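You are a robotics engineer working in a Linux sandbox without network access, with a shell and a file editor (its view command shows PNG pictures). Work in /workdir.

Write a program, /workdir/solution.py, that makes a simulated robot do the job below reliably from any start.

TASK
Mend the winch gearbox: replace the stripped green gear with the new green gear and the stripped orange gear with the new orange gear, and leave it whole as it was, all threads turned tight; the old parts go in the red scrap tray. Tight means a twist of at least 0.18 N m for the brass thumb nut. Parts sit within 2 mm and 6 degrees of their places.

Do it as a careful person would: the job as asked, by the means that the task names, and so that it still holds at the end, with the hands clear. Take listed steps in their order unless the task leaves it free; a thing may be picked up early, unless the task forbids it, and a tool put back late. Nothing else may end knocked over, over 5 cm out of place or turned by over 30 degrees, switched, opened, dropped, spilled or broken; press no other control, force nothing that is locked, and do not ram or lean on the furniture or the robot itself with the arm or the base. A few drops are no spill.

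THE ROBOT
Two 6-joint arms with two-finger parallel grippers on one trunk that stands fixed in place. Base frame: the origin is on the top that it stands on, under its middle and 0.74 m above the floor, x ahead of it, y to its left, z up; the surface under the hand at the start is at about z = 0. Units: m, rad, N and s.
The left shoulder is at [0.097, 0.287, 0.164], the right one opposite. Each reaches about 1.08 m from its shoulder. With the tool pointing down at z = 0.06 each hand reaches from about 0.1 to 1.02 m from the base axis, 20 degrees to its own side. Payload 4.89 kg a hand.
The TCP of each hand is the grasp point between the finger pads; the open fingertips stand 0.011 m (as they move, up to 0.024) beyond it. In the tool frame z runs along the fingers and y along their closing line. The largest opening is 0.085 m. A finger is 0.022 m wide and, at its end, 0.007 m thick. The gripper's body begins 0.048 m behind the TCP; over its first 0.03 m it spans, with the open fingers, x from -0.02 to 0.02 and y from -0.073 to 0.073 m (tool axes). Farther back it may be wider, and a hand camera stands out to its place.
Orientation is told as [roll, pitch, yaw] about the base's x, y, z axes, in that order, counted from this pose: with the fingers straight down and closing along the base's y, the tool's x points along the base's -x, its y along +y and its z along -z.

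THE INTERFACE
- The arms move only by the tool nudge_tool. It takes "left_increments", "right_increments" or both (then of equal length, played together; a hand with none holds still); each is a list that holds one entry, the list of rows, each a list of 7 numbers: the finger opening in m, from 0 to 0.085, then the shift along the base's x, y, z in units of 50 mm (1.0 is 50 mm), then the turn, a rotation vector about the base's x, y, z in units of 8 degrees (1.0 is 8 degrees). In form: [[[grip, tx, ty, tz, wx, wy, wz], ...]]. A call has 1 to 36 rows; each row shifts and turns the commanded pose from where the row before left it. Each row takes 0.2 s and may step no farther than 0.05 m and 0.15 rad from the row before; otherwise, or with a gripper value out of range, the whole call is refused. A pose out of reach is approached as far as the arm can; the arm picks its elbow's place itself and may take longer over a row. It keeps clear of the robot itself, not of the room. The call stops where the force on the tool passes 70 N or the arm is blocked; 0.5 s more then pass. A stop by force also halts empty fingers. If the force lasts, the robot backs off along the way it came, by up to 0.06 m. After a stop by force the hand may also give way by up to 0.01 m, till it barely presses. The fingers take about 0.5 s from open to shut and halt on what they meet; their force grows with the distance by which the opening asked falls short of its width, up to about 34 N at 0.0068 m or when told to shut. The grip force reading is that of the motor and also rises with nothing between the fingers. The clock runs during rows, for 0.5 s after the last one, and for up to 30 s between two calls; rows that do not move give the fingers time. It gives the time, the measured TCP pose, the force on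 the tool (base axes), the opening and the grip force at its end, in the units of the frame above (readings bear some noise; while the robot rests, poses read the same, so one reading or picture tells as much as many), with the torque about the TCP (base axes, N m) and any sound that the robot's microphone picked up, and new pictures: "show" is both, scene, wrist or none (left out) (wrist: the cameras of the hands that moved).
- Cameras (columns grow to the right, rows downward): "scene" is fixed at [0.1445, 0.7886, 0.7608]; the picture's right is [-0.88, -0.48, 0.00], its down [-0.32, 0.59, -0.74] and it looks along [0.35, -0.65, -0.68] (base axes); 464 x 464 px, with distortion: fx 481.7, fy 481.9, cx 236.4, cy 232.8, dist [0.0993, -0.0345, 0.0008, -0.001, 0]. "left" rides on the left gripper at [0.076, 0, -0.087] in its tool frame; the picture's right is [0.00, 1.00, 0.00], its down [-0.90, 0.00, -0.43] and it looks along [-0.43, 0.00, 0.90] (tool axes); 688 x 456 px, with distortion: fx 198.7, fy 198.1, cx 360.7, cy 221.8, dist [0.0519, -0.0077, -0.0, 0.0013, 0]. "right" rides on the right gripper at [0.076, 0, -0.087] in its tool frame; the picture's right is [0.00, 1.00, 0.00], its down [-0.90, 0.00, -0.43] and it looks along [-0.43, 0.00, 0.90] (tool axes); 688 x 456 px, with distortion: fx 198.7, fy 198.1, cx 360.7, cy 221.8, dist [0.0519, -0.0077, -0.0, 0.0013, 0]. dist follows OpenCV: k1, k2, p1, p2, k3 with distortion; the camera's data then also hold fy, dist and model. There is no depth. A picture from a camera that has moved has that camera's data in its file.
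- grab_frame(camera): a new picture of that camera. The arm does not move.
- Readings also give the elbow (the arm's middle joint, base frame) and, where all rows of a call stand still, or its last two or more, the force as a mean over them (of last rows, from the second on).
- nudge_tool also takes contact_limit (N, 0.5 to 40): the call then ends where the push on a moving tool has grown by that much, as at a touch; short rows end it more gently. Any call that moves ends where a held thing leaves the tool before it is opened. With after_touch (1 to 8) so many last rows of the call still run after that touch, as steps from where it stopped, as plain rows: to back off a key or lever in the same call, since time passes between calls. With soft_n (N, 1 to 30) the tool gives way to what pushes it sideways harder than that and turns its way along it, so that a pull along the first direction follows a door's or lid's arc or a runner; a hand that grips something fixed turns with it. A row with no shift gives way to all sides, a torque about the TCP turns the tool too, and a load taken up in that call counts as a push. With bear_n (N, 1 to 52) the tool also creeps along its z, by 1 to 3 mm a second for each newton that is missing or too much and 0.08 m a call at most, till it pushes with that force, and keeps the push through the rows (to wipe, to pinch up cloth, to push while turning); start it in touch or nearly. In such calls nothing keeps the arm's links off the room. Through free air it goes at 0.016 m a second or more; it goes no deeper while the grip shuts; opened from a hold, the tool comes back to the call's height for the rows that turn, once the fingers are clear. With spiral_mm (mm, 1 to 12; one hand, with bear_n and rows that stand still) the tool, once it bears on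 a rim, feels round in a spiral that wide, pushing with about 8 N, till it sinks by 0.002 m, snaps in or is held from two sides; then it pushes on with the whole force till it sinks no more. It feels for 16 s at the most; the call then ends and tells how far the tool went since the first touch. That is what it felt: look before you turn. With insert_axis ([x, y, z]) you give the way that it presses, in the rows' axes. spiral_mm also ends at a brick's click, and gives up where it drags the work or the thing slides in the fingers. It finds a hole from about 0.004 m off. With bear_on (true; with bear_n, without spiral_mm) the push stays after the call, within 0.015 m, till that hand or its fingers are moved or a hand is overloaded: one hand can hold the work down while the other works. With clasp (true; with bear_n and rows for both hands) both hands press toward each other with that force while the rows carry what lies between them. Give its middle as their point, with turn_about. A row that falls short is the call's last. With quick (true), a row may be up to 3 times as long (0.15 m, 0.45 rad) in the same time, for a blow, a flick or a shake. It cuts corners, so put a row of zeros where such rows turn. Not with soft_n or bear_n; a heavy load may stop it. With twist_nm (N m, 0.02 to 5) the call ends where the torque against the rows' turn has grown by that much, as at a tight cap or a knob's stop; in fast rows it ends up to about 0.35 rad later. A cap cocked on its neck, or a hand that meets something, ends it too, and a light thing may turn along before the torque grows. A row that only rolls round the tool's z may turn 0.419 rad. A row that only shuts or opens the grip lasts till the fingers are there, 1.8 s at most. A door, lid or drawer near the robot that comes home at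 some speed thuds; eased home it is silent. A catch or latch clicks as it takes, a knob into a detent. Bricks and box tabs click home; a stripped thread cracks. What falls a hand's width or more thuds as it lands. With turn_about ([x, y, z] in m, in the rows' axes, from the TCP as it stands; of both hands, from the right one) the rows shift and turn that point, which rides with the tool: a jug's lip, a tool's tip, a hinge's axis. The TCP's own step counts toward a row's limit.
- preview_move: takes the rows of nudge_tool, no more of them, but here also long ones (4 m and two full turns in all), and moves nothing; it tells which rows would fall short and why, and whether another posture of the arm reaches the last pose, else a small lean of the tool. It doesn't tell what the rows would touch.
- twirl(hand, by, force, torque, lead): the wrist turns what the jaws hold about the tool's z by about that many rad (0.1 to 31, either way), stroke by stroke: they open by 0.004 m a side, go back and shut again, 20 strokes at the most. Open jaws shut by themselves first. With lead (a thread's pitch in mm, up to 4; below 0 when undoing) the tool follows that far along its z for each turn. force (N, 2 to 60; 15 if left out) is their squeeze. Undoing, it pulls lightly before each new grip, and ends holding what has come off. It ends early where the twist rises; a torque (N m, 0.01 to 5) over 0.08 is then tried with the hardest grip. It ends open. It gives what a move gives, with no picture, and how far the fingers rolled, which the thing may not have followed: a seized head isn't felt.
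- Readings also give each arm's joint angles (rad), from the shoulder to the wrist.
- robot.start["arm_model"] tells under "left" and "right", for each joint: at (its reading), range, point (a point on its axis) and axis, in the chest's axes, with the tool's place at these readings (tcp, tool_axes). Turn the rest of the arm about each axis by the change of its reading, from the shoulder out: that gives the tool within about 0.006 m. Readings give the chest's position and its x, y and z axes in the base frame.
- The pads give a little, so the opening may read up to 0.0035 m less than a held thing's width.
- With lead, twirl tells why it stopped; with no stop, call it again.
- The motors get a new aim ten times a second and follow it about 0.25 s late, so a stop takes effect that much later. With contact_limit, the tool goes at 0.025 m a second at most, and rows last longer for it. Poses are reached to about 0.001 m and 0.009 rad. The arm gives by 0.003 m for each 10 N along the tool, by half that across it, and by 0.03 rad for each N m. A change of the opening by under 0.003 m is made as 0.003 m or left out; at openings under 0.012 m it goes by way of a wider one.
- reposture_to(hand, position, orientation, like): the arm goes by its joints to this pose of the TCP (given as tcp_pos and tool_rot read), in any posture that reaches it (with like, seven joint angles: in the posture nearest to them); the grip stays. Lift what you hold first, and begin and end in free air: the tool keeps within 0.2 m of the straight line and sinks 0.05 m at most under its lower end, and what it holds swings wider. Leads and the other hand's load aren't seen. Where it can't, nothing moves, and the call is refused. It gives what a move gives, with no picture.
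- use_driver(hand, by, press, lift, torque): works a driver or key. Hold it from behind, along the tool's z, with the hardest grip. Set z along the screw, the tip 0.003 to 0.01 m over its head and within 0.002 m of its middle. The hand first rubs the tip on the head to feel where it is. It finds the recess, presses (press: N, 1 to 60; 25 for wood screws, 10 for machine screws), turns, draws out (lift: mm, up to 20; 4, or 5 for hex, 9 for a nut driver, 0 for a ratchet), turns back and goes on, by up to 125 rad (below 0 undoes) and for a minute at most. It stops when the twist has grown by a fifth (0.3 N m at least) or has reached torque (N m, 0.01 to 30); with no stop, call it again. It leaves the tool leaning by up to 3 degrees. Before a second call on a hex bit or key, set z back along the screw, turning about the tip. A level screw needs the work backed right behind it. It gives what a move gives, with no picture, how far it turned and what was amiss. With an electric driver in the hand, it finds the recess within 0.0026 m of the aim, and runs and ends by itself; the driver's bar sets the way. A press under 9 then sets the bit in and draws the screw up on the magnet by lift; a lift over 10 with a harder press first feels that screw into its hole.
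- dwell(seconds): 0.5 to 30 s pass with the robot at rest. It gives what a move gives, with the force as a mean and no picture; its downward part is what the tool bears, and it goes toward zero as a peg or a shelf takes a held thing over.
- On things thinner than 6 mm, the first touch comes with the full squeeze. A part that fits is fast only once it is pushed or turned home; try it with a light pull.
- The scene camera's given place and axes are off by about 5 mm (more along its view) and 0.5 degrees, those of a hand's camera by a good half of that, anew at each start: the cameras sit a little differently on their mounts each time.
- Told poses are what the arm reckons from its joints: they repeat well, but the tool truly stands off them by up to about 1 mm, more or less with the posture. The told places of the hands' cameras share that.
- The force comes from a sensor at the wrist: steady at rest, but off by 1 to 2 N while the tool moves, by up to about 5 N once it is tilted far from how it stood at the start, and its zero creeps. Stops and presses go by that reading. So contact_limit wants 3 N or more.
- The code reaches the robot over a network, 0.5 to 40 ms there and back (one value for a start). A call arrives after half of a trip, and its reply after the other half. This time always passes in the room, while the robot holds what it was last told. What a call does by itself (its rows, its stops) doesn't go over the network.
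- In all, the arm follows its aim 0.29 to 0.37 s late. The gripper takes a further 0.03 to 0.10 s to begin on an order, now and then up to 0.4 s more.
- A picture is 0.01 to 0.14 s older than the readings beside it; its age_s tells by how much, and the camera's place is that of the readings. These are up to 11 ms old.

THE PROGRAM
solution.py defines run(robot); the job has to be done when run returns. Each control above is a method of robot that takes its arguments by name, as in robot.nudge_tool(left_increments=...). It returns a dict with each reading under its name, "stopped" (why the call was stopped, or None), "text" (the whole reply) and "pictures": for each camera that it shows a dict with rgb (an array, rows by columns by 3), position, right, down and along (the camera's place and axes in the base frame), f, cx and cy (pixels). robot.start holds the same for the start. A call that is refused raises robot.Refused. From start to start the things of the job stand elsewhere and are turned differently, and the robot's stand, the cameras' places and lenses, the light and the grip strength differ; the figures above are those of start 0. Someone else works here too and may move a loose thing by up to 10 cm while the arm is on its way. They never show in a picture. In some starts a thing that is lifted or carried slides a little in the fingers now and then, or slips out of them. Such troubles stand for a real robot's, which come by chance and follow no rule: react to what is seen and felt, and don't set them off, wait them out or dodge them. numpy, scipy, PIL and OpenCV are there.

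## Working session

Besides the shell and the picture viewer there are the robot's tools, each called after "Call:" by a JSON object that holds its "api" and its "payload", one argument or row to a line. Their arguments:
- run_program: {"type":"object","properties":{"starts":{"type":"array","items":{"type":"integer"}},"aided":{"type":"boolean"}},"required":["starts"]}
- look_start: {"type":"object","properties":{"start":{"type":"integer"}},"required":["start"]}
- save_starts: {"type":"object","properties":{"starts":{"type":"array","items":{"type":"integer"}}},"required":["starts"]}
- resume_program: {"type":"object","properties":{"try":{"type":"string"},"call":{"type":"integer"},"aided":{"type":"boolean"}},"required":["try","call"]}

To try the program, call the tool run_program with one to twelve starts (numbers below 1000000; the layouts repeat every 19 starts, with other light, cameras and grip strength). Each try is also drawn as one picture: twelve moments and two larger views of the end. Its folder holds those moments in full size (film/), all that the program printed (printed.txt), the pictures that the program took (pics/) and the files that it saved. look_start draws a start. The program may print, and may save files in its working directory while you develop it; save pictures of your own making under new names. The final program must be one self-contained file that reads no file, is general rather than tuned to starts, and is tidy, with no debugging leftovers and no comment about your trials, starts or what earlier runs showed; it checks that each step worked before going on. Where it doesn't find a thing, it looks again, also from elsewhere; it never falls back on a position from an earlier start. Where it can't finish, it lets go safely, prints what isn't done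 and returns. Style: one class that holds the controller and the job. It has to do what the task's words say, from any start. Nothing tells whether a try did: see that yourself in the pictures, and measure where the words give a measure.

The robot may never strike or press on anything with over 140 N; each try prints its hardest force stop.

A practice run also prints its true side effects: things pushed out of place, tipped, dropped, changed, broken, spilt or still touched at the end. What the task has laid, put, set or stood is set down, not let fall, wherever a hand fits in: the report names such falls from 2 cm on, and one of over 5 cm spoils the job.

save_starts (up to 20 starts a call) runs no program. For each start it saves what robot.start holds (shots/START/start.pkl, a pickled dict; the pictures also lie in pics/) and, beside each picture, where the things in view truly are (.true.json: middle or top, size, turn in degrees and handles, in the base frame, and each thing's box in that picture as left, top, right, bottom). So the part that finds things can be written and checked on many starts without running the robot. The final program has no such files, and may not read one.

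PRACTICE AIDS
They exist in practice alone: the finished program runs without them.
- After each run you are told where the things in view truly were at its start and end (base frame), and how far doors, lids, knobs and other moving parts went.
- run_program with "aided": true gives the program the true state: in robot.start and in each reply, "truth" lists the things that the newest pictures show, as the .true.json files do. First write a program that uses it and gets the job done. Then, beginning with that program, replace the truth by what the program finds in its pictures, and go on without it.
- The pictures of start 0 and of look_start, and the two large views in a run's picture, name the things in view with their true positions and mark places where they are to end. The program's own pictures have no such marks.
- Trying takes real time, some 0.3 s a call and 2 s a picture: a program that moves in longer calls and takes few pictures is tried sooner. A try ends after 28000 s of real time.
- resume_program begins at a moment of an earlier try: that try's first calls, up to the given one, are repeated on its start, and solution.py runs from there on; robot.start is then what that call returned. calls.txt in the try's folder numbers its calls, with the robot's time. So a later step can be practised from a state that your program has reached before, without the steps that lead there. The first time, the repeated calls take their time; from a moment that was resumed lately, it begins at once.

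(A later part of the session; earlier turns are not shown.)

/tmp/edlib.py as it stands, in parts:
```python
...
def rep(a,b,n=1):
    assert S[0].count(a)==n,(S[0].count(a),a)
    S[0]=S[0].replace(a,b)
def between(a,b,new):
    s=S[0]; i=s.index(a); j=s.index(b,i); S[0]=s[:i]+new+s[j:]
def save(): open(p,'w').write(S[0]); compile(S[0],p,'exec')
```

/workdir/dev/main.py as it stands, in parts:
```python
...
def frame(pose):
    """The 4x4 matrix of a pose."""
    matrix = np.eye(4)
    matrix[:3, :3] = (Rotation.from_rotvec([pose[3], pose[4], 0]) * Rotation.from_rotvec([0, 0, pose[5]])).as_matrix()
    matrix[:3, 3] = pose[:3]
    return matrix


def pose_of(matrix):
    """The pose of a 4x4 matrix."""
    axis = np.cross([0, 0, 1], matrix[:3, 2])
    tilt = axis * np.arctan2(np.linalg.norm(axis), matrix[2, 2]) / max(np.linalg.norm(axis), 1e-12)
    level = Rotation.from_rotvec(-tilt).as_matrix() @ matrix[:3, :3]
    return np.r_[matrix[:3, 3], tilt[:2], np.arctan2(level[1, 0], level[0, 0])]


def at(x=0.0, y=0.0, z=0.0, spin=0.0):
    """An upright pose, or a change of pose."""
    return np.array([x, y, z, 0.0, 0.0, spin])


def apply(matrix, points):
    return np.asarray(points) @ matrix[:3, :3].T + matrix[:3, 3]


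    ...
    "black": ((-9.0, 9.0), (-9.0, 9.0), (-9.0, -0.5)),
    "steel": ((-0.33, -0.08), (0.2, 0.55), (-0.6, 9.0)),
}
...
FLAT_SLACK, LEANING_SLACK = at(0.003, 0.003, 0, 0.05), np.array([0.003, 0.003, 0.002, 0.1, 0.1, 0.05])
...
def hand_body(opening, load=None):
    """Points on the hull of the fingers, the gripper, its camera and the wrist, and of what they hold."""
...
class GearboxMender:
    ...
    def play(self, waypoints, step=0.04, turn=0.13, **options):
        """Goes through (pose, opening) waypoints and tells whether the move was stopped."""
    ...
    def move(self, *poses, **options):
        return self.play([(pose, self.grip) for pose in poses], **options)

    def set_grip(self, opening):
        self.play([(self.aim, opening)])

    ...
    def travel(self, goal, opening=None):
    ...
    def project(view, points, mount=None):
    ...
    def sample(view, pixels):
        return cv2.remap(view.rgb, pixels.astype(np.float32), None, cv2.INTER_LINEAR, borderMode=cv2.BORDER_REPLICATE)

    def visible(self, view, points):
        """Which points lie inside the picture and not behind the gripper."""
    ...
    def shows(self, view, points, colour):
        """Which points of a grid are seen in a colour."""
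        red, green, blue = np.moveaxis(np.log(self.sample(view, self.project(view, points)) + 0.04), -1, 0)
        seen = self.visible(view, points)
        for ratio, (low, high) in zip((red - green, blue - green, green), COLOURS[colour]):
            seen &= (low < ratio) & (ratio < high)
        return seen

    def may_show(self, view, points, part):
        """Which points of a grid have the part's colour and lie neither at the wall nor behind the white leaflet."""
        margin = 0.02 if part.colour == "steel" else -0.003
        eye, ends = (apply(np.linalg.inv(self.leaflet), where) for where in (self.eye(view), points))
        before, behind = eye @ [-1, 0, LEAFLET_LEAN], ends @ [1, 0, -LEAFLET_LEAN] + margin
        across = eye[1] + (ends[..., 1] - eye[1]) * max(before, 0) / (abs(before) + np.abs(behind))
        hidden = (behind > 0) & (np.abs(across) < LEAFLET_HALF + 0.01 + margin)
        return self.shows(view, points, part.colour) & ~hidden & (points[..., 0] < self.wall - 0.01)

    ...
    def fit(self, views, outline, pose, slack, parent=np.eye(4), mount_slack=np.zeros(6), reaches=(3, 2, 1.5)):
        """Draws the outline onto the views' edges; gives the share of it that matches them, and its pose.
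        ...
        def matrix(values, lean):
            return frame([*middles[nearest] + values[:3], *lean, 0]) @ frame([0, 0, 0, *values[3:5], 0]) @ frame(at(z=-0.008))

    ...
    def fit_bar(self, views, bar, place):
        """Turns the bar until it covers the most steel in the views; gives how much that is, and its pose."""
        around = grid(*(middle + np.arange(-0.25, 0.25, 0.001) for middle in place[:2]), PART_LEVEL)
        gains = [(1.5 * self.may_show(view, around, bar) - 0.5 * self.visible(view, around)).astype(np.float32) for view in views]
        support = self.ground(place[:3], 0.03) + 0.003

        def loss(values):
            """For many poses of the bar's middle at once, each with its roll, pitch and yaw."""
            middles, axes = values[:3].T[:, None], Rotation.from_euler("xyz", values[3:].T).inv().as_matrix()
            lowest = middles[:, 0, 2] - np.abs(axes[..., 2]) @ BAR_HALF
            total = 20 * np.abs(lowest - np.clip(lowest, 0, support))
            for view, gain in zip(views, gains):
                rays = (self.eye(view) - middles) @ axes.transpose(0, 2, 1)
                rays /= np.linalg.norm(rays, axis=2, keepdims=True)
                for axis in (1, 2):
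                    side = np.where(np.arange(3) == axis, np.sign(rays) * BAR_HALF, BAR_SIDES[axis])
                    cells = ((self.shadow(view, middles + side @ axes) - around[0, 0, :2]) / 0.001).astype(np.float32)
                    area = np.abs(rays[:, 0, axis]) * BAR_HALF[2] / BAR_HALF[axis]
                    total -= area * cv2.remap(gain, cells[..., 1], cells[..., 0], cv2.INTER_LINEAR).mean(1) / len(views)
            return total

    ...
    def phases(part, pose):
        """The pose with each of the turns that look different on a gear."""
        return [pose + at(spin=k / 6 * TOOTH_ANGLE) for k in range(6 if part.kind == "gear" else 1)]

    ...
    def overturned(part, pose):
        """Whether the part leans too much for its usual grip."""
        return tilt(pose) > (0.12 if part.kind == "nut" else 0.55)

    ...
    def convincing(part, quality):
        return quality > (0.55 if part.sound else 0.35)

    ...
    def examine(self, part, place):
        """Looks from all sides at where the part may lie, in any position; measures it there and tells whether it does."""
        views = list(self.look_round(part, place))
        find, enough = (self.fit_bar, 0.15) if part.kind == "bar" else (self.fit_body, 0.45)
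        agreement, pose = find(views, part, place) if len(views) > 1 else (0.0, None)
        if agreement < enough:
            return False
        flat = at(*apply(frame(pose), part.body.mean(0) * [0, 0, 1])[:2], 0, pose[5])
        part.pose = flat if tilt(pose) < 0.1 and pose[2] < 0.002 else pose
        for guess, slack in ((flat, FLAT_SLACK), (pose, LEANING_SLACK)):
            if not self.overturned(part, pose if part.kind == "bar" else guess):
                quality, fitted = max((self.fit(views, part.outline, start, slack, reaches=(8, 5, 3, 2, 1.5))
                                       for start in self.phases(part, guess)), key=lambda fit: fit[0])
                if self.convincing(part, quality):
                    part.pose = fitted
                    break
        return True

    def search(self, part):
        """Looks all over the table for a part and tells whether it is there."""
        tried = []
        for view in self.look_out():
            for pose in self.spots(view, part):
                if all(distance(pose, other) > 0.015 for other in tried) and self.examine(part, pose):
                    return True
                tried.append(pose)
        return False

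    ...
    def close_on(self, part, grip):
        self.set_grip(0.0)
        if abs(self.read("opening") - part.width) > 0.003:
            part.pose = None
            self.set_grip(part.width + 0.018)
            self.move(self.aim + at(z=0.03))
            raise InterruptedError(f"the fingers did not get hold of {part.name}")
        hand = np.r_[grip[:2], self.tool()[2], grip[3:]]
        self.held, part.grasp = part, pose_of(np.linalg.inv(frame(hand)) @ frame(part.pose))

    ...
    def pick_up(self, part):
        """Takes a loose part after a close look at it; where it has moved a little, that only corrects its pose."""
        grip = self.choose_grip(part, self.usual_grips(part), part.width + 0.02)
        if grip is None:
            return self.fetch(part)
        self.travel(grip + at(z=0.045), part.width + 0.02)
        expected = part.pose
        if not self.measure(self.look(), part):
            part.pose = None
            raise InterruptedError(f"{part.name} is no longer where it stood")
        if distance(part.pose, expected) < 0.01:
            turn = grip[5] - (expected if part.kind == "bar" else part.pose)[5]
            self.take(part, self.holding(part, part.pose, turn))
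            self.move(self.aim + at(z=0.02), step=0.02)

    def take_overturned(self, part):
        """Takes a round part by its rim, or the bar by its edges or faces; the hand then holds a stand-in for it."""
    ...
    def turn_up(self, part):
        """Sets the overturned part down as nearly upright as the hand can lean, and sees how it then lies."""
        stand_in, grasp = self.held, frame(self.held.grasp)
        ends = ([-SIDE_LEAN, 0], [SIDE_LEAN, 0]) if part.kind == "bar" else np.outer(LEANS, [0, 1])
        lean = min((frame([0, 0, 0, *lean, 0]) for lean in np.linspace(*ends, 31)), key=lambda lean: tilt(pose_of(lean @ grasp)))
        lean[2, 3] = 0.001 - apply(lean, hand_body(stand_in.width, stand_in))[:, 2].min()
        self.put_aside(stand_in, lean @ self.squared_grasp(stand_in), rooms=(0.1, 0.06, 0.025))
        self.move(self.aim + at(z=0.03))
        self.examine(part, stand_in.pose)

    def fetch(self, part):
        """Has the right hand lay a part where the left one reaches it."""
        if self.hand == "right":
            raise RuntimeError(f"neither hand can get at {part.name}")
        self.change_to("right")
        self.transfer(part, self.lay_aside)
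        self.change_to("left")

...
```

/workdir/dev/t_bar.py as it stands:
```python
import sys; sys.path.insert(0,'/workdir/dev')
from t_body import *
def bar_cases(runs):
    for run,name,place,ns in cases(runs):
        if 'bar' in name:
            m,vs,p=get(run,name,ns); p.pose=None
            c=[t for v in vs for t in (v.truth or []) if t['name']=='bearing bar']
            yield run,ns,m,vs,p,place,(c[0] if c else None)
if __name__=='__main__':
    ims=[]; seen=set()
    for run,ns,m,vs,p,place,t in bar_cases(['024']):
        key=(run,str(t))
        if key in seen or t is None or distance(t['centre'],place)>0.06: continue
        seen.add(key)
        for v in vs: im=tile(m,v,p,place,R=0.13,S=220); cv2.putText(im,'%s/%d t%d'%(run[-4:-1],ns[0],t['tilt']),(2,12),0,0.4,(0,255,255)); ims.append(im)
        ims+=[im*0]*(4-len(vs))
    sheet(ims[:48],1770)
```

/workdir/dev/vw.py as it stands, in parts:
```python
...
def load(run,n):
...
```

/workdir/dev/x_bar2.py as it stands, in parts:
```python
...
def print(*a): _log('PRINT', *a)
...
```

```bash
cd /workdir; cat dev/vw.py; python3 dev/vw.py 025_start136:31,33 025_start137:35,36 025_start138:27,29 -z 0.8
```

```text
import sys,pickle,glob; sys.path.insert(0,'/workdir/dev')
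from main import *
np.set_printoptions(precision=3,suppress=True,linewidth=200)
class Fake:
    Refused=Exception; start={}
def P(p): return 'None' if p is None else '[%.1f %.1f %.1f | %.1f %.1f %.1f]' % (*(np.asarray(p[:3]) * 1e3), *np.degrees(p[3:6]))
def load(run,n):
    d=pickle.load(open(glob.glob('/workdir/runs/%s*/v%03d.pkl'%(run,n))[0],'rb'))
    m=GearboxMender(Fake()); m.hand=d['which']; m.gearbox,m.leaflet,m.tray=d['gearbox'],d['leaflet'],d['tray']
    eye=m.cameras[m.hand]=SimpleNamespace(mount=d['mount'],white=d['white'])
    for p in m.parts:
        p.pose,p.grasp=d['parts'].get(p.name,(None,None))
        if p.name==d['held']: m.held=p
    v=SimpleNamespace(raw=d['lens']['rgb'],rgb=cv2.GaussianBlur(d['lens']['rgb'].astype('f4'),(0,0),0.6)/d['white'],lens=d['lens'],hand=d['hand'],opening=d['opening'],camera=eye,truth=d['truth'],tag='%s/%d'%(run,n))
    return m,v
def draw(m,v,outline,matrix,z=3,pad=12):
    im=cv2.resize(v.raw,None,fx=z,fy=z,interpolation=cv2.INTER_CUBIC)
    Q=apply(matrix,m.silhouette(v,outline,matrix)); uv=m.project(v,Q); ok=m.visible(v,Q)
    for p,k in zip(uv,ok): cv2.circle(im,tuple(np.int32(((p+0.5)*z-0.5)*16)),14,(0,255,255) if k else (255,0,255),-1,cv2.LINE_AA,4)
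    a=np.maximum((uv.min(0)-pad)*z,0).astype(int); b=((uv.max(0)+pad)*z).astype(int)
    return im[a[1]:b[1],a[0]:b[0]]
def crop(v,r=(0,0,688,456),z=1):
    im=cv2.resize(v.raw[r[1]:r[3],r[0]:r[2]],None,fx=z,fy=z,interpolation=cv2.INTER_CUBIC); cv2.putText(im,v.tag,(4,14),0,0.5,(255,255,0),1); return im
def sheet(ims,W=1900,p='/tmp/m.png'):
    rows=[[]]
    for i in ims:
        if i.size==0: continue
        if sum(j.shape[1] for j in rows[-1])+i.shape[1]>W and rows[-1]: rows.append([])
        rows[-1].append(i[:,:W])
    out=[]; W=max(sum(i.shape[1] for i in r) for r in rows)
    for r in rows:
        h=max(i.shape[0] for i in r); o=np.hstack([cv2.copyMakeBorder(i,0,h-i.shape[0],0,0,0) for i in r]); out.append(cv2.copyMakeBorder(o,0,0,0,W-o.shape[1],0))
    cv2.imwrite(p,np.vstack(out)[:,:,::-1])
if __name__=='__main__':
    import argparse
    a=argparse.ArgumentParser(); a.add_argument('v',nargs='+'); a.add_argument('-z',type=float,default=0.9); a.add_argument('-r',default='0,0,688,456'); a=a.parse_args()
    ims=[]
    for s in a.v:
        run,ns=s.split(':')
        ims+=[crop(load(run,int(n))[1],list(map(int,a.r.split(','))),a.z) for n in ns.split(',')]
    sheet(ims)
```

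View /tmp/m.png

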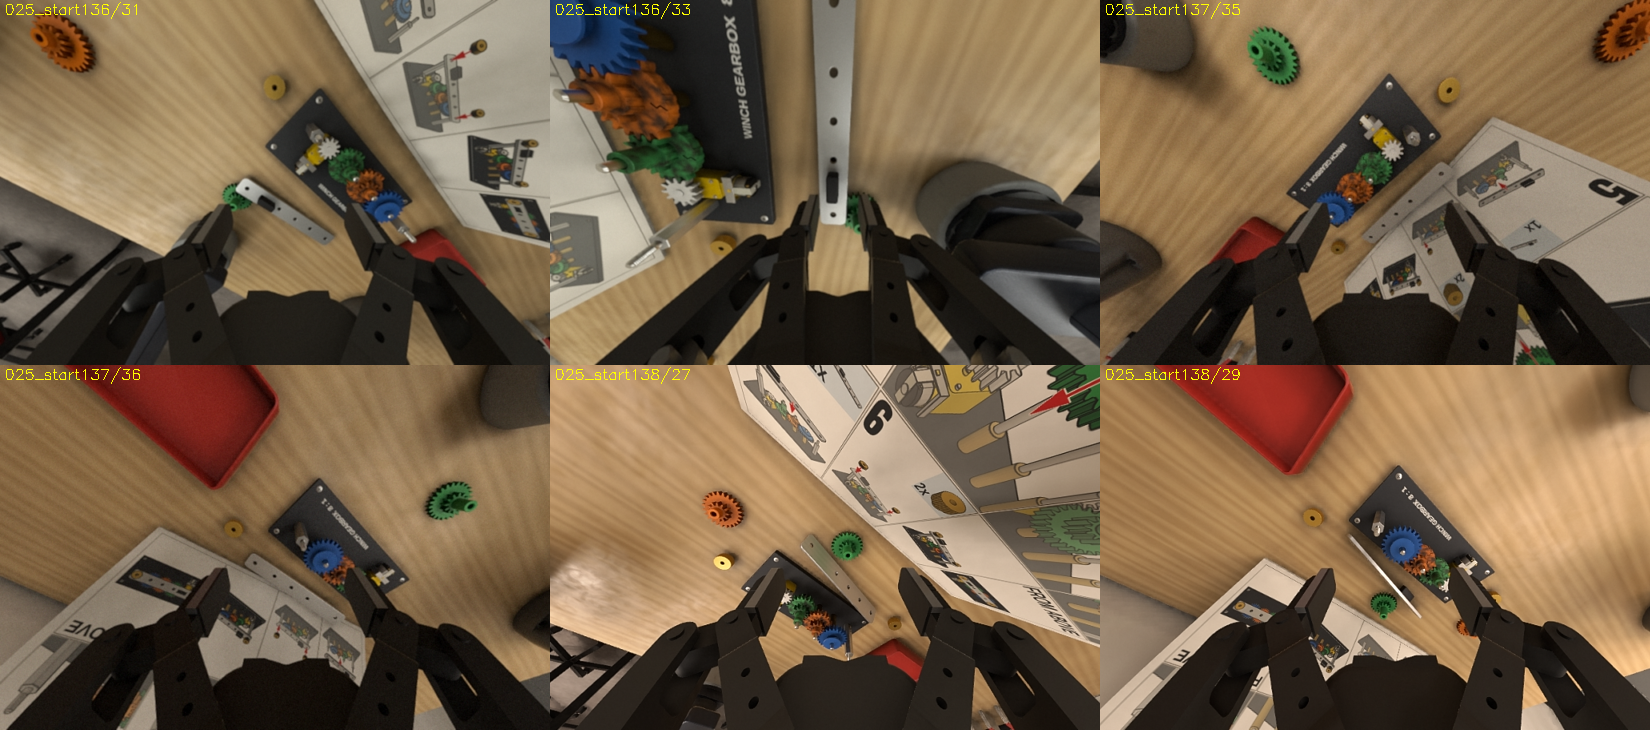

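```bash
cd /workdir; cat /tmp/edlib.py; cat dev/t_bar2.py; cat > /tmp/t1.py <<'E'
import sys; sys.path.insert(0,'/workdir/dev')
from vw import *
for run,ns in (('025_start137',(34,35,36,48,49)),('025_start138',(26,27,28,29,30)),('025_start134',(26,27,28))):
    for n in ns:
        m,v=load(run,n)
        t=[t for t in v.truth if t['name']=='bearing bar']
        if not t: print(run,n,'no truth'); continue
        t=t[0]; c=np.array(t['centre']); a=np.radians(t['yaw'])
        pts=np.array([c+s*np.array([np.cos(a),np.sin(a),0]) for s in np.linspace(-0.09,0.09,10)])[None]
        pts[...,2]=0.013
        r,g,b=np.moveaxis(np.log(m.sample(v,m.project(v,pts))+0.04),-1,0)
        vis=m.visible(v,pts)[0]
        print(run,n,t['tilt'],'rg',np.round((r-g)[0][vis],2),'bg',np.round((b-g)[0][vis],2),'g',np.round(np.median(g),2))
E
python3 /tmp/t1.py
```

```text
p='/workdir/dev/main.py'; S=[open(p).read()]
def rep(a,b,n=1):
    assert S[0].count(a)==n,(S[0].count(a),a)
    S[0]=S[0].replace(a,b)
def between(a,b,new):
    s=S[0]; i=s.index(a); j=s.index(b,i); S[0]=s[:i]+new+s[j:]
def save(): open(p,'w').write(S[0]); compile(S[0],p,'exec')
import sys; sys.path.insert(0,'/workdir/dev')
from t_bar import *
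from multiprocessing import Pool
def one(c):
    run,name,place,ns=c; m,vs,p=get(run,name,ns); p.pose=None; m.look_round=lambda *_:vs
    c=[t for v in vs for t in (v.truth or []) if t['name']==tname(p)]
    t=min(c,key=lambda t:distance(t['centre'],place)) if c else None
    near=t is not None and distance(t['centre'],place)<(0.08 if p.kind=='bar' else 0.04)
    b=[]; qs=[]; f=m.fit; fb=m.fit_bar if p.kind=='bar' else m.fit_body
    def fit(*a,**kw): r=f(*a,**kw); qs.append(r[0]); return r
    def fitb(*a): r=fb(*a); b.append('%.2f t%.0f'%(r[0],np.degrees(tilt(r[1])) if r[1] is not None else -1)); return r
    m.fit=fit; m.fit_body=m.fit_bar=fitb; ok=m.examine(p,place); n=len(m.phases(p,place))
    if ok: c=apply(frame(p.pose),[0,0,p.body[:,2].max()/2]); tl=np.degrees(tilt(p.pose))
    good=(not ok and not near) or (ok and near and np.linalg.norm(c-t['centre'])<0.006 and abs(tl-t['tilt'])<(8 if t['tilt']<40 else 20))
    return good,'%s %s/%d n%d %s %s %s %s | %s'%('  ' if good else '!!',run[:3]+run[9:-1],ns[0],len(ns),name[4:],b[:1],['%.2f'%max(qs[i:i+n]) for i in range(0,len(qs),n)],'%s t%.0f'%(np.round(c*1e3),tl) if ok else 'NO',t and ('near' if near else 'far',np.round(np.array(t['centre'])*1e3).tolist(),t['tilt']))
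if __name__=='__main__':
    cs=[c for c in cases(sys.argv[2:]) if ('bar' in c[1])==(sys.argv[1]=='bar')]
    rs=Pool(2).map(one,cs)
    for g,l in rs:
        if not g: print(l)
    print(sum(g for g,_ in rs),'of',len(rs)); open('/tmp/all.txt','w').write('\n'.join(l for _,l in rs))
025_start137 34 174 rg [-0.14 -0.17 -0.17 -0.17 -0.16 -0.15 -0.16 -0.13 -0.16 -0.13] bg [0.31 0.31 0.31 0.31 0.31 0.27 0.3  0.26 0.28 0.26] g 0.05
025_start137 35 174 rg [-0.15 -0.13 -0.15 -0.12 -0.15 -0.13 -0.13 -0.11 -0.12 -0.12] bg [0.27 0.26 0.26 0.27 0.24 0.27 0.26 0.27 0.27 0.26] g -0.02
025_start137 36 174 rg [-0.17 -0.16 -0.16 -0.17 -0.16 -0.13 -0.15 -0.09 -0.14 -0.13] bg [0.28 0.29 0.29 0.29 0.28 0.27 0.27 0.25 0.25 0.27] g 0.09
025_start137 48 174 rg [-0.14 -0.14 -0.13 -0.13 -0.13 -0.12 -0.13 -0.12 -0.12 -0.13] bg [0.27 0.25 0.27 0.26 0.25 0.26 0.27 0.25 0.27 0.26] g -0.02
025_start137 49 174 rg [-0.16 -0.16 -0.16 -0.17 -0.16 -0.15 -0.15 -0.13 -0.15 -0.13] bg [0.3  0.29 0.29 0.29 0.29 0.27 0.28 0.25 0.27 0.27] g 0.1
025_start138 26 121 rg [-0.17 -0.18 -0.22 -0.2  -0.19 -0.14 -0.17 -0.13 -0.12 -0.13] bg [0.28 0.32 0.38 0.35 0.33 0.29 0.3  0.27 0.27 0.27] g 0.34
025_start138 27 121 rg [-0.13 -0.19 -0.21 -0.14 -0.08 -0.06 -0.05 -0.05 -0.05 -0.05] bg [0.14 0.12 0.1  0.13 0.16 0.16 0.16 0.15 0.15 0.14] g -0.1
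025_start138 28 121 rg [ 0.02  0.03 -0.12  0.02  0.03  0.04  0.03  0.02  0.03  0.02] bg [-0.02 -0.05  0.27 -0.01 -0.03 -0.04 -0.03 -0.03 -0.01  0.  ] g -0.79
025_start138 29 121 rg [-0.01 -0.05 -0.13 -0.11 -0.09 -0.07 -0.07 -0.03 -0.05 -0.06] bg [0.09 0.14 0.29 0.24 0.19 0.18 0.18 0.17 0.16 0.17] g -0.47
025_start138 30 121 rg [-0.12 -0.13 -0.16 -0.16 -0.13 -0.1  -0.09 -0.09 -0.09 -0.08] bg [0.22 0.2  0.18 0.17 0.19 0.19 0.2  0.2  0.2  0.19] g -0.05
025_start134 26 174 rg [-0.13 -0.14 -0.14 -0.15 -0.14 -0.14 -0.14 -0.13 -0.14 -0.12] bg [0.28 0.3  0.3  0.3  0.3  0.28 0.3  0.26 0.29 0.28] g 0.12
025_start134 27 174 rg [-0.16 -0.16 -0.15 -0.15 -0.15 -0.14 -0.12 -0.12 -0.1  -0.08] bg [0.32 0.32 0.32 0.32 0.31 0.29 0.3  0.29 0.29 0.25] g -0.02
025_start134 28 174 rg [-0.14 -0.14 -0.13 -0.14 -0.13 -0.13 -0.13 -0.13 -0.13 -0.12] bg [0.28 0.28 0.28 0.28 0.28 0.26 0.28 0.27 0.27 0.25] g 0.13
```

```bash
cd /tmp; cat > e1.py <<'E'
from edlib import *
between('def pose_of(matrix):','def at(x=0.0','''def pose_of(matrix):
    """The pose of a 4x4 matrix."""
    x, y, z = matrix[:3, 2]
    heading = np.arctan2(x, -y)
    tilt = np.arctan2(np.hypot(x, y), z) * np.array([np.cos(heading), np.sin(heading), 0])
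    level = Rotation.from_rotvec(-tilt).as_matrix() @ matrix[:3, :3]
    return np.r_[matrix[:3, 3], tilt[:2], np.arctan2(level[1, 0], level[0, 0])]


''')
rep('''        gains = [(1.5 * self.may_show(view, around, bar) - 0.5 * self.visible(view, around)).astype(np.float32) for view in views]
''','''        misses = [self.visible(view, around) & ~self.shows(view, around, "steel") for view in views]
        gains = [(self.may_show(view, around, bar) - 0.5 * miss).astype(np.float32) for view, miss in zip(views, misses)]
''')
save()
E
python3 e1.py; cd /workdir; export OMP_NUM_THREADS=1; time python3 dev/t_bar2.py bar 025 024 023 021 | cut -c1-150
```

```text
!! 021127/70 n4 bearing bar ['0.48 t176'] [] [242.  87.  24.] t176 | ('far', [247.0, 111.0, 40.0], 0)
!! 021131/53 n4 bearing bar ['0.24 t163'] [] [177.  61.   0.] t163 | ('far', [206.0, 114.0, 15.0], 22)
!! 021132/99 n4 bearing bar ['0.77 t168'] [] [676. 739.  -2.] t168 | ('far', [229.0, 190.0, 10.0], 121)
!! 021132/124 n4 bearing bar ['0.14 t124'] [] NO | ('near', [229.0, 190.0, 10.0], 121)
!! 023133/66 n3 bearing bar ['0.67 t170'] [] [ 657. -688.   10.] t170 | ('far', [278.0, 47.0, 29.0], 6)
!! 023137/26 n2 bearing bar ['0.83 t176'] [] [177.  -2.   3.] t176 | ('near', [183.0, 0.0, 9.0], 178)
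!! 023137/66 n2 bearing bar ['0.84 t165'] [] [181.  -0.   1.] t165 | ('near', [188.0, 3.0, 9.0], 178)
!! 023137/76 n2 bearing bar ['0.84 t175'] [] [184.   2.   2.] t175 | ('near', [190.0, 4.0, 9.0], 178)
!! 023137/96 n2 bearing bar ['0.85 t161'] [] [191.   4.   2.] t161 | ('near', [198.0, 7.0, 9.0], 178)
!! 023138/35 n3 bearing bar ['0.19 t129'] [] [268.  25.  31.] t129 | ('near', [265.0, 20.0, 32.0], 132)
!! 023138/40 n3 bearing bar ['0.19 t137'] [] [282.  30.  34.] t137 | ('near', [265.0, 20.0, 32.0], 132)
!! 023138/54 n4 bearing bar ['0.34 t140'] [] [276.  25.  33.] t140 | ('near', [265.0, 20.0, 32.0], 132)
!! 023138/59 n3 bearing bar ['0.49 t132'] [] [269.  25.  32.] t132 | ('near', [265.0, 20.0, 32.0], 132)
!! 023140/40 n3 bearing bar ['0.21 t47'] [] [223.  20.  33.] t47 | ('near', [222.0, 19.0, 28.0], 68)
!! 023140/45 n3 bearing bar ['0.19 t47'] [] [223.  22.  32.] t47 | ('near', [222.0, 19.0, 28.0], 68)
!! 023140/63 n4 bearing bar ['0.11 t112'] [] NO | ('near', [222.0, 19.0, 28.0], 68)
!! 023140/68 n4 bearing bar ['0.08 t65'] [] NO | ('near', [222.0, 19.0, 28.0], 68)
!! 024135/20 n2 bearing bar ['0.64 t180'] [] [384. -80.  -5.] t180 | ('far', [383.0, -78.0, 10.0], 0)
!! 024136/38 n3 bearing bar ['0.38 t152'] [] [467.  91.   2.] t152 | ('far', [371.0, 327.0, 10.0], 0)
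!! 024137/18 n2 bearing bar ['-0.00 t140'] [] NO | ('near', [349.0, 32.0, 15.0], 90)
!! 024137/22 n2 bearing bar ['0.13 t72'] [] NO | ('near', [349.0, 32.0, 15.0], 90)
!! 024137/58 n2 bearing bar ['-0.00 t136'] [] NO | ('near', [349.0, 32.0, 15.0], 90)
!! 025137/35 n2 bearing bar ['0.23 t147'] [] [373.  35.   4.] t147 | ('near', [367.0, 31.0, 6.0], 174)
!! 025137/48 n2 bearing bar ['0.23 t147'] [] [373.  35.   4.] t147 | ('near', [367.0, 31.0, 6.0], 174)
!! 025137/51 n2 bearing bar ['0.21 t136'] [] [374.  36.   7.] t136 | ('near', [367.0, 31.0, 6.0], 174)
!! 025138/27 n4 bearing bar ['0.06 t118'] [] NO | ('near', [398.0, -18.0, 10.0], 121)
75 of 101
real	0m40.434s
user	1m12.817s
sys	0m3.102s
```

```bash
cd /workdir; export OMP_NUM_THREADS=1; cp dev/main.py /tmp/main_keep.py; sed -i 's/"steel": ((-0.33, -0.08), (0.2, 0.55), (-0.6, 9.0))/"steel": ((-0.33, -0.045), (0.15, 0.55), (-0.6, 9.0))/; s/margin = 0.02 if part.colour == "steel"/margin = 0.012 if part.colour == "steel"/' dev/main.py; python3 dev/t_bar2.py bar 025 024 023 021 | cut -c1-150
```

```text
!! 021127/70 n4 bearing bar ['0.51 t177'] [] [242.  89.  26.] t177 | ('far', [247.0, 111.0, 40.0], 0)
!! 021129/75 n4 bearing bar ['0.19 t31'] ['0.14', '0.17'] [228.  62.  17.] t31 | ('far', [207.0, 153.0, 15.0], 20)
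!! 021131/53 n4 bearing bar ['0.28 t165'] [] [179.  64.   1.] t165 | ('far', [206.0, 114.0, 15.0], 22)
!! 021132/99 n4 bearing bar ['0.78 t168'] [] [677. 740.  -2.] t168 | ('far', [229.0, 190.0, 10.0], 121)
!! 021132/110 n4 bearing bar ['0.17 t133'] [] [276.  96.   7.] t133 | ('far', [229.0, 190.0, 10.0], 121)
!! 023133/66 n3 bearing bar ['0.68 t172'] [] [ 657. -686.   10.] t172 | ('far', [278.0, 47.0, 29.0], 6)
!! 023137/26 n2 bearing bar ['0.85 t173'] [] [178.  -4.   4.] t173 | ('near', [183.0, 0.0, 9.0], 178)
!! 023137/66 n2 bearing bar ['0.86 t160'] [] [181.   1.   3.] t160 | ('near', [188.0, 3.0, 9.0], 178)
!! 023137/76 n2 bearing bar ['0.86 t169'] [] [183.   1.   2.] t169 | ('near', [190.0, 4.0, 9.0], 178)
!! 023137/96 n2 bearing bar ['0.87 t155'] [] [191.   5.   4.] t155 | ('near', [198.0, 7.0, 9.0], 178)
!! 023138/35 n3 bearing bar ['0.26 t134'] [] [269.  24.  30.] t134 | ('near', [265.0, 20.0, 32.0], 132)
!! 023139/22 n2 bearing bar ['0.70 t152'] [] [429.  44.   3.] t152 | ('near', [430.0, 40.0, 10.0], 0)
!! 023140/40 n3 bearing bar ['0.46 t32'] [] [226.  23.  31.] t32 | ('near', [222.0, 19.0, 28.0], 68)
!! 023140/45 n3 bearing bar ['0.44 t147'] [] [234.  27.  18.] t147 | ('near', [222.0, 19.0, 28.0], 68)
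!! 023140/63 n4 bearing bar ['0.33 t46'] [] [223.  17.  33.] t46 | ('near', [222.0, 19.0, 28.0], 68)
!! 023140/68 n4 bearing bar ['0.31 t47'] [] [223.  22.  33.] t47 | ('near', [222.0, 19.0, 28.0], 68)
!! 024135/20 n2 bearing bar ['0.66 t180'] [] [384. -79.  -5.] t180 | ('far', [383.0, -78.0, 10.0], 0)
!! 024136/38 n3 bearing bar ['0.46 t151'] [] [472.  80.   6.] t151 | ('far', [371.0, 327.0, 10.0], 0)
!! 024137/18 n2 bearing bar ['0.02 t83'] [] NO | ('near', [349.0, 32.0, 15.0], 90)
!! 024137/22 n2 bearing bar ['0.19 t74'] [] [353.  33.  21.] t74 | ('near', [349.0, 32.0, 15.0], 90)
!! 024137/58 n2 bearing bar ['0.16 t63'] [] [355.  33.  21.] t63 | ('near', [349.0, 32.0, 15.0], 90)
!! 024138/53 n2 bearing bar ['0.17 t147'] [] [516.  95.   4.] t147 | ('far', [419.0, -25.0, 10.0], 0)
!! 024138/116 n2 bearing bar ['0.16 t147'] [] [513. 129.   7.] t147 | ('far', [417.0, -5.0, 10.0], 121)
!! 024138/134 n2 bearing bar ['0.17 t147'] [] [515. 123.   4.] t147 | ('far', [417.0, -5.0, 10.0], 121)
!! 025136/31 n2 bearing bar ['0.76 t32'] [] [160. -60.  17.] t32 | ('near', [154.0, -63.0, 15.0], 4)
!! 025137/35 n2 bearing bar ['0.45 t151'] [] [372.  35.   4.] t151 | ('near', [367.0, 31.0, 6.0], 174)
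!! 025137/48 n2 bearing bar ['0.46 t177'] [] [370.  31.  -4.] t177 | ('near', [367.0, 31.0, 6.0], 174)
!! 025137/51 n2 bearing bar ['0.43 t146'] [] [373.  34.   4.] t146 | ('near', [367.0, 31.0, 6.0], 174)
73 of 101
```

```bash
cd /tmp; cat > e2.py <<'E'
from edlib import *
rep('''            total = 20 * np.abs(lowest - np.clip(lowest, 0, support))
''','''            total = 20 * np.abs(lowest - np.clip(lowest, 0, support)) + 0.08 * np.abs(np.sin(values[3]))
''')
rep('(self.fit_bar, 0.15)','(self.fit_bar, 0.16)')
save()
E
python3 e2.py; cd /workdir; export OMP_NUM_THREADS=1; python3 dev/t_bar2.py bar 025 024 023 021 | cut -c1-150
```

```text
!! 021127/70 n4 bearing bar ['0.51 t178'] [] [242.  88.  26.] t178 | ('far', [247.0, 111.0, 40.0], 0)
!! 021129/75 n4 bearing bar ['0.21 t0'] ['0.16', '0.17'] [218.  60.  10.] t0 | ('far', [207.0, 153.0, 15.0], 20)
!! 021131/53 n4 bearing bar ['0.26 t171'] [] [178.  64.   2.] t171 | ('far', [206.0, 114.0, 15.0], 22)
!! 021132/99 n4 bearing bar ['0.76 t172'] [] [676. 740.  -3.] t172 | ('far', [229.0, 190.0, 10.0], 121)
!! 023133/66 n3 bearing bar ['0.68 t172'] [] [ 657. -686.   10.] t172 | ('far', [278.0, 47.0, 29.0], 6)
!! 023137/26 n2 bearing bar ['0.84 t175'] [] [177.  -3.   2.] t175 | ('near', [183.0, 0.0, 9.0], 178)
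!! 023137/66 n2 bearing bar ['0.85 t174'] [] [182.   1.   3.] t174 | ('near', [188.0, 3.0, 9.0], 178)
!! 023137/76 n2 bearing bar ['0.85 t174'] [] [183.   2.   2.] t174 | ('near', [190.0, 4.0, 9.0], 178)
!! 023137/96 n2 bearing bar ['0.86 t173'] [] [191.   5.   2.] t173 | ('near', [198.0, 7.0, 9.0], 178)
!! 023138/35 n3 bearing bar ['0.23 t169'] [] [268.  22.  16.] t169 | ('near', [265.0, 20.0, 32.0], 132)
!! 023138/40 n3 bearing bar ['0.28 t168'] [] [269.  18.  17.] t168 | ('near', [265.0, 20.0, 32.0], 132)
!! 023138/54 n4 bearing bar ['0.40 t166'] [] [270.  20.  22.] t166 | ('near', [265.0, 20.0, 32.0], 132)
!! 023138/59 n3 bearing bar ['0.46 t152'] [] [263.  23.  23.] t152 | ('near', [265.0, 20.0, 32.0], 132)
!! 023140/40 n3 bearing bar ['0.47 t179'] [] [233.  19.  12.] t179 | ('near', [222.0, 19.0, 28.0], 68)
!! 023140/45 n3 bearing bar ['0.44 t180'] [] [234.  16.  12.] t180 | ('near', [222.0, 19.0, 28.0], 68)
!! 023140/49 n4 bearing bar ['0.39 t164'] [] [234.  30.  13.] t164 | ('near', [222.0, 19.0, 28.0], 68)
!! 023140/63 n4 bearing bar ['0.31 t180'] [] [232.  29.  13.] t180 | ('near', [222.0, 19.0, 28.0], 68)
!! 023140/68 n4 bearing bar ['0.26 t177'] [] [232.  25.  11.] t177 | ('near', [222.0, 19.0, 28.0], 68)
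!! 023140/73 n4 bearing bar ['0.37 t159'] [] [235.  23.  14.] t159 | ('near', [222.0, 19.0, 28.0], 68)
!! 024135/20 n2 bearing bar ['0.66 t180'] [] [384. -79.  -5.] t180 | ('far', [383.0, -78.0, 10.0], 0)
!! 024136/38 n3 bearing bar ['0.42 t162'] [] [472.  82.   3.] t162 | ('far', [371.0, 327.0, 10.0], 0)
!! 024137/18 n2 bearing bar ['-0.00 t173'] [] NO | ('near', [349.0, 32.0, 15.0], 90)
!! 024137/22 n2 bearing bar ['-0.00 t176'] [] NO | ('near', [349.0, 32.0, 15.0], 90)
!! 024137/58 n2 bearing bar ['-0.00 t180'] [] NO | ('near', [349.0, 32.0, 15.0], 90)
!! 024138/127 n4 bearing bar ['0.37 t173'] [] [416.  -5.  -2.] t173 | ('near', [417.0, -5.0, 10.0], 121)
!! 025137/35 n2 bearing bar ['0.44 t180'] [] [370.  29.  -5.] t180 | ('near', [367.0, 31.0, 6.0], 174)
!! 025137/48 n2 bearing bar ['0.45 t177'] [] [370.  31.  -5.] t177 | ('near', [367.0, 31.0, 6.0], 174)
!! 025137/51 n2 bearing bar ['0.42 t179'] [] [370.  33.  -5.] t179 | ('near', [367.0, 31.0, 6.0], 174)
73 of 101
```

```bash
cd /tmp; cat > e2.py <<'E'
from edlib import *
rep(''' + 0.08 * np.abs(np.sin(values[3]))
''',''' + np.minimum(0.07 * np.abs(np.sin(values[3])), 0.035)
''')
rep('(self.fit_bar, 0.16)','(self.fit_bar, 0.22)')
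save()
E
python3 e2.py; cd /workdir; export OMP_NUM_THREADS=1; python3 dev/t_bar2.py bar 025 024 023 021 | cut -c1-150
```

```text
!! 021127/70 n4 bearing bar ['0.51 t177'] [] [242.  89.  26.] t177 | ('far', [247.0, 111.0, 40.0], 0)
!! 021131/53 n4 bearing bar ['0.26 t170'] [] [178.  64.   2.] t170 | ('far', [206.0, 114.0, 15.0], 22)
!! 021132/99 n4 bearing bar ['0.76 t173'] [] [676. 739.  -3.] t173 | ('far', [229.0, 190.0, 10.0], 121)
!! 021132/124 n4 bearing bar ['0.21 t139'] [] NO | ('near', [229.0, 190.0, 10.0], 121)
!! 023133/66 n3 bearing bar ['0.68 t172'] [] [ 657. -686.    9.] t172 | ('far', [278.0, 47.0, 29.0], 6)
!! 023137/26 n2 bearing bar ['0.85 t173'] [] [178.  -4.   4.] t173 | ('near', [183.0, 0.0, 9.0], 178)
!! 023137/66 n2 bearing bar ['0.85 t174'] [] [182.   1.   3.] t174 | ('near', [188.0, 3.0, 9.0], 178)
!! 023137/76 n2 bearing bar ['0.85 t175'] [] [183.   2.   2.] t175 | ('near', [190.0, 4.0, 9.0], 178)
!! 023137/96 n2 bearing bar ['0.86 t173'] [] [191.   5.   2.] t173 | ('near', [198.0, 7.0, 9.0], 178)
!! 023138/35 n3 bearing bar ['0.24 t165'] [] [266.  20.  23.] t165 | ('near', [265.0, 20.0, 32.0], 132)
!! 023138/40 n3 bearing bar ['0.28 t168'] [] [269.  18.  17.] t168 | ('near', [265.0, 20.0, 32.0], 132)
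!! 023140/40 n3 bearing bar ['0.47 t179'] [] [233.  19.  12.] t179 | ('near', [222.0, 19.0, 28.0], 68)
!! 023140/45 n3 bearing bar ['0.44 t180'] [] [234.  16.  12.] t180 | ('near', [222.0, 19.0, 28.0], 68)
!! 023140/63 n4 bearing bar ['0.31 t180'] [] [233.  29.  12.] t180 | ('near', [222.0, 19.0, 28.0], 68)
!! 023140/68 n4 bearing bar ['0.28 t47'] [] [223.  22.  33.] t47 | ('near', [222.0, 19.0, 28.0], 68)
!! 024135/20 n2 bearing bar ['0.66 t180'] [] [384. -79.  -5.] t180 | ('far', [383.0, -78.0, 10.0], 0)
!! 024136/38 n3 bearing bar ['0.43 t161'] [] [471.  82.   2.] t161 | ('far', [371.0, 327.0, 10.0], 0)
!! 024137/18 n2 bearing bar ['-0.00 t179'] [] NO | ('near', [349.0, 32.0, 15.0], 90)
!! 024137/22 n2 bearing bar ['-0.00 t171'] [] NO | ('near', [349.0, 32.0, 15.0], 90)
!! 024137/58 n2 bearing bar ['0.00 t167'] [] NO | ('near', [349.0, 32.0, 15.0], 90)
!! 025137/35 n2 bearing bar ['0.44 t179'] [] [370.  29.  -4.] t179 | ('near', [367.0, 31.0, 6.0], 174)
!! 025137/48 n2 bearing bar ['0.45 t177'] [] [370.  31.  -5.] t177 | ('near', [367.0, 31.0, 6.0], 174)
!! 025137/51 n2 bearing bar ['0.42 t179'] [] [370.  33.  -5.] t179 | ('near', [367.0, 31.0, 6.0], 174)
78 of 101
```

```bash
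cd /tmp; cat > e3.py <<'E'
from edlib import *
between('''        for guess, slack in ((flat, FLAT_SLACK), (pose, LEANING_SLACK)):''','''    def search(self, part):''','''        best = 0.0
        for guess, slack, weight in ((flat, FLAT_SLACK, 1.0), (pose, LEANING_SLACK, 0.9)):
            if not self.overturned(part, pose if part.kind == "bar" else guess):
                quality, fitted = max((self.fit(views, part.outline, start, slack, reaches=(8, 5, 3, 2, 1.5))
                                       for start in self.phases(part, guess)), key=lambda fit: fit[0])
                if self.convincing(part, quality) and weight * quality > best:
                    best, part.pose = quality, fitted
        return True

''')
rep('''        self.set_grip(part.width + 0.018)
        self.move(self.aim + at(z=0.04))
''','''        self.play([(self.aim + at(z=0.009 * abs(frame(self.aim)[2, 1])), part.width + 0.018)])
        self.move(self.aim + at(z=0.04))
''')
rep('''        lean[2, 3] = 0.001 - apply(lean, hand_body(stand_in.width, stand_in))[:, 2].min()
''','''        lean[2, 3] = 0.001 - min(apply(lean, hand_body(stand_in.width + gap, stand_in))[:, 2].min() for gap in (0, 0.02))
''')
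rep('''        if grip is None:
            return self.fetch(part)
        self.travel(grip + at(z=0.045), part.width + 0.02)
''','''        if grip is None:
            return self.take_overturned(part) if part.kind == "bar" else self.fetch(part)
        self.travel(grip + at(z=0.045), part.width + 0.02)
''')
save()
E
python3 e3.py; cd /workdir; export OMP_NUM_THREADS=1; python3 dev/t_bar2.py bar 025 024 023 021 | tail -1; grep "025136/31" /tmp/all.txt; python3 dev/t_bar2.py round 021 020 019 018 | cut -c1-150;  cat dev/main.py dev/rec.py dev/x_bar2.py > solution.py
```

```text
78 of 101
   025136/31 n2 bearing bar ['0.74 t3'] ['0.64', '0.72'] [152. -63.  14.] t4 | ('near', [154.0, -63.0, 15.0], 4)
!! 018120/28 n4 new orange gear ['0.44 t155'] [] NO | ('near', [336.0, 110.0, 98.0], 0)
!! 018120/45 n4 first nut ['0.25 t108'] [] NO | ('near', [330.0, 124.0, 78.0], 0)
!! 018121/21 n3 new green gear ['0.56 t83'] ['0.04'] [282. 128.  93.] t83 | ('far', [274.0, 122.0, 103.0], 0)
!! 018121/47 n3 first nut ['0.33 t79'] [] NO | ('near', [280.0, 124.0, 78.0], 0)
!! 018121/54 n3 first nut ['0.38 t128'] [] NO | ('near', [280.0, 124.0, 78.0], 0)
!! 018121/283 n4 second nut ['0.57 t154'] ['0.41'] [ 332. -174.   12.] t154 | ('near', [330.0, -174.0, 10.0], 39)
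!! 020124/25 n4 second nut ['0.70 t125'] ['0.25'] [ 231. -164.   21.] t125 | ('near', [234.0, -165.0, 18.0], 0)
!! 020124/35 n1 second nut [] [] NO | ('near', [191.0, 119.0, 8.0], 0)
!! 020124/49 n3 second nut ['0.94 t169'] ['0.54'] [170.  85.  10.] t169 | ('near', [170.0, 85.0, 8.0], 0)
!! 020124/68 n4 second nut ['0.19 t133'] [] NO | ('near', [239.0, -152.0, 18.0], 180)
!! 020124/87 n4 second nut ['0.42 t83'] [] NO | ('near', [292.0, -104.0, 78.0], 0)
!! 020124/113 n4 blue gear ['0.67 t85'] ['0.09'] [354.  74.  26.] t85 | ('near', [355.0, 64.0, 26.0], 90)
!! 020124/117 n4 blue gear ['0.69 t180'] ['0.44'] [350.  62.   8.] t180 | None
!! 020126/43 n3 second nut ['0.75 t166'] ['0.29'] [304. -38.  20.] t166 | ('near', [302.0, -37.0, 18.0], 0)
!! 021127/100 n2 blue gear ['0.81 t177'] ['0.45'] [429. -18.   9.] t177 | None
!! 021127/102 n3 blue gear ['0.72 t180'] ['0.35'] [ 410. -343.    8.] t180 | None
!! 021127/117 n4 new green gear ['0.91 t10'] ['0.34', '0.71'] [342. 110.  21.] t13 | None
!! 021127/128 n4 new green gear ['0.83 t15'] ['0.33', '0.63'] [234. -98.  22.] t16 | None
!! 021127/142 n4 new orange gear ['0.85 t13'] ['0.30', '0.61'] [336.  67.  17.] t15 | None
!! 021127/153 n2 new orange gear ['0.94 t2'] ['0.49', '0.54'] [186.  88.  13.] t0 | None
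!! 021129/11 n2 first nut ['0.83 t39'] ['0.36'] [408. -70.  12.] t39 | ('near', [408.0, -75.0, 13.0], 90)
!! 021132/14 n1 first nut [] [] NO | ('near', [189.0, 144.0, 8.0], 180)
!! 021132/33 n3 first nut ['0.71 t147'] ['0.26'] [280. 151.  33.] t147 | ('near', [281.0, 152.0, 36.0], 172)
!! 021132/78 n4 second nut ['0.73 t157'] ['0.38'] [294. -82.  12.] t157 | ('near', [295.0, -81.0, 10.0], 37)
!! 021132/150 n3 blue gear ['0.83 t177'] ['0.34'] [243.  44.  10.] t177 | ('near', [242.0, 44.0, 17.0], 2)
!! 021132/170 n1 new green gear [] [] NO | ('near', [181.0, 103.0, 17.0], 0)
139 of 165
```

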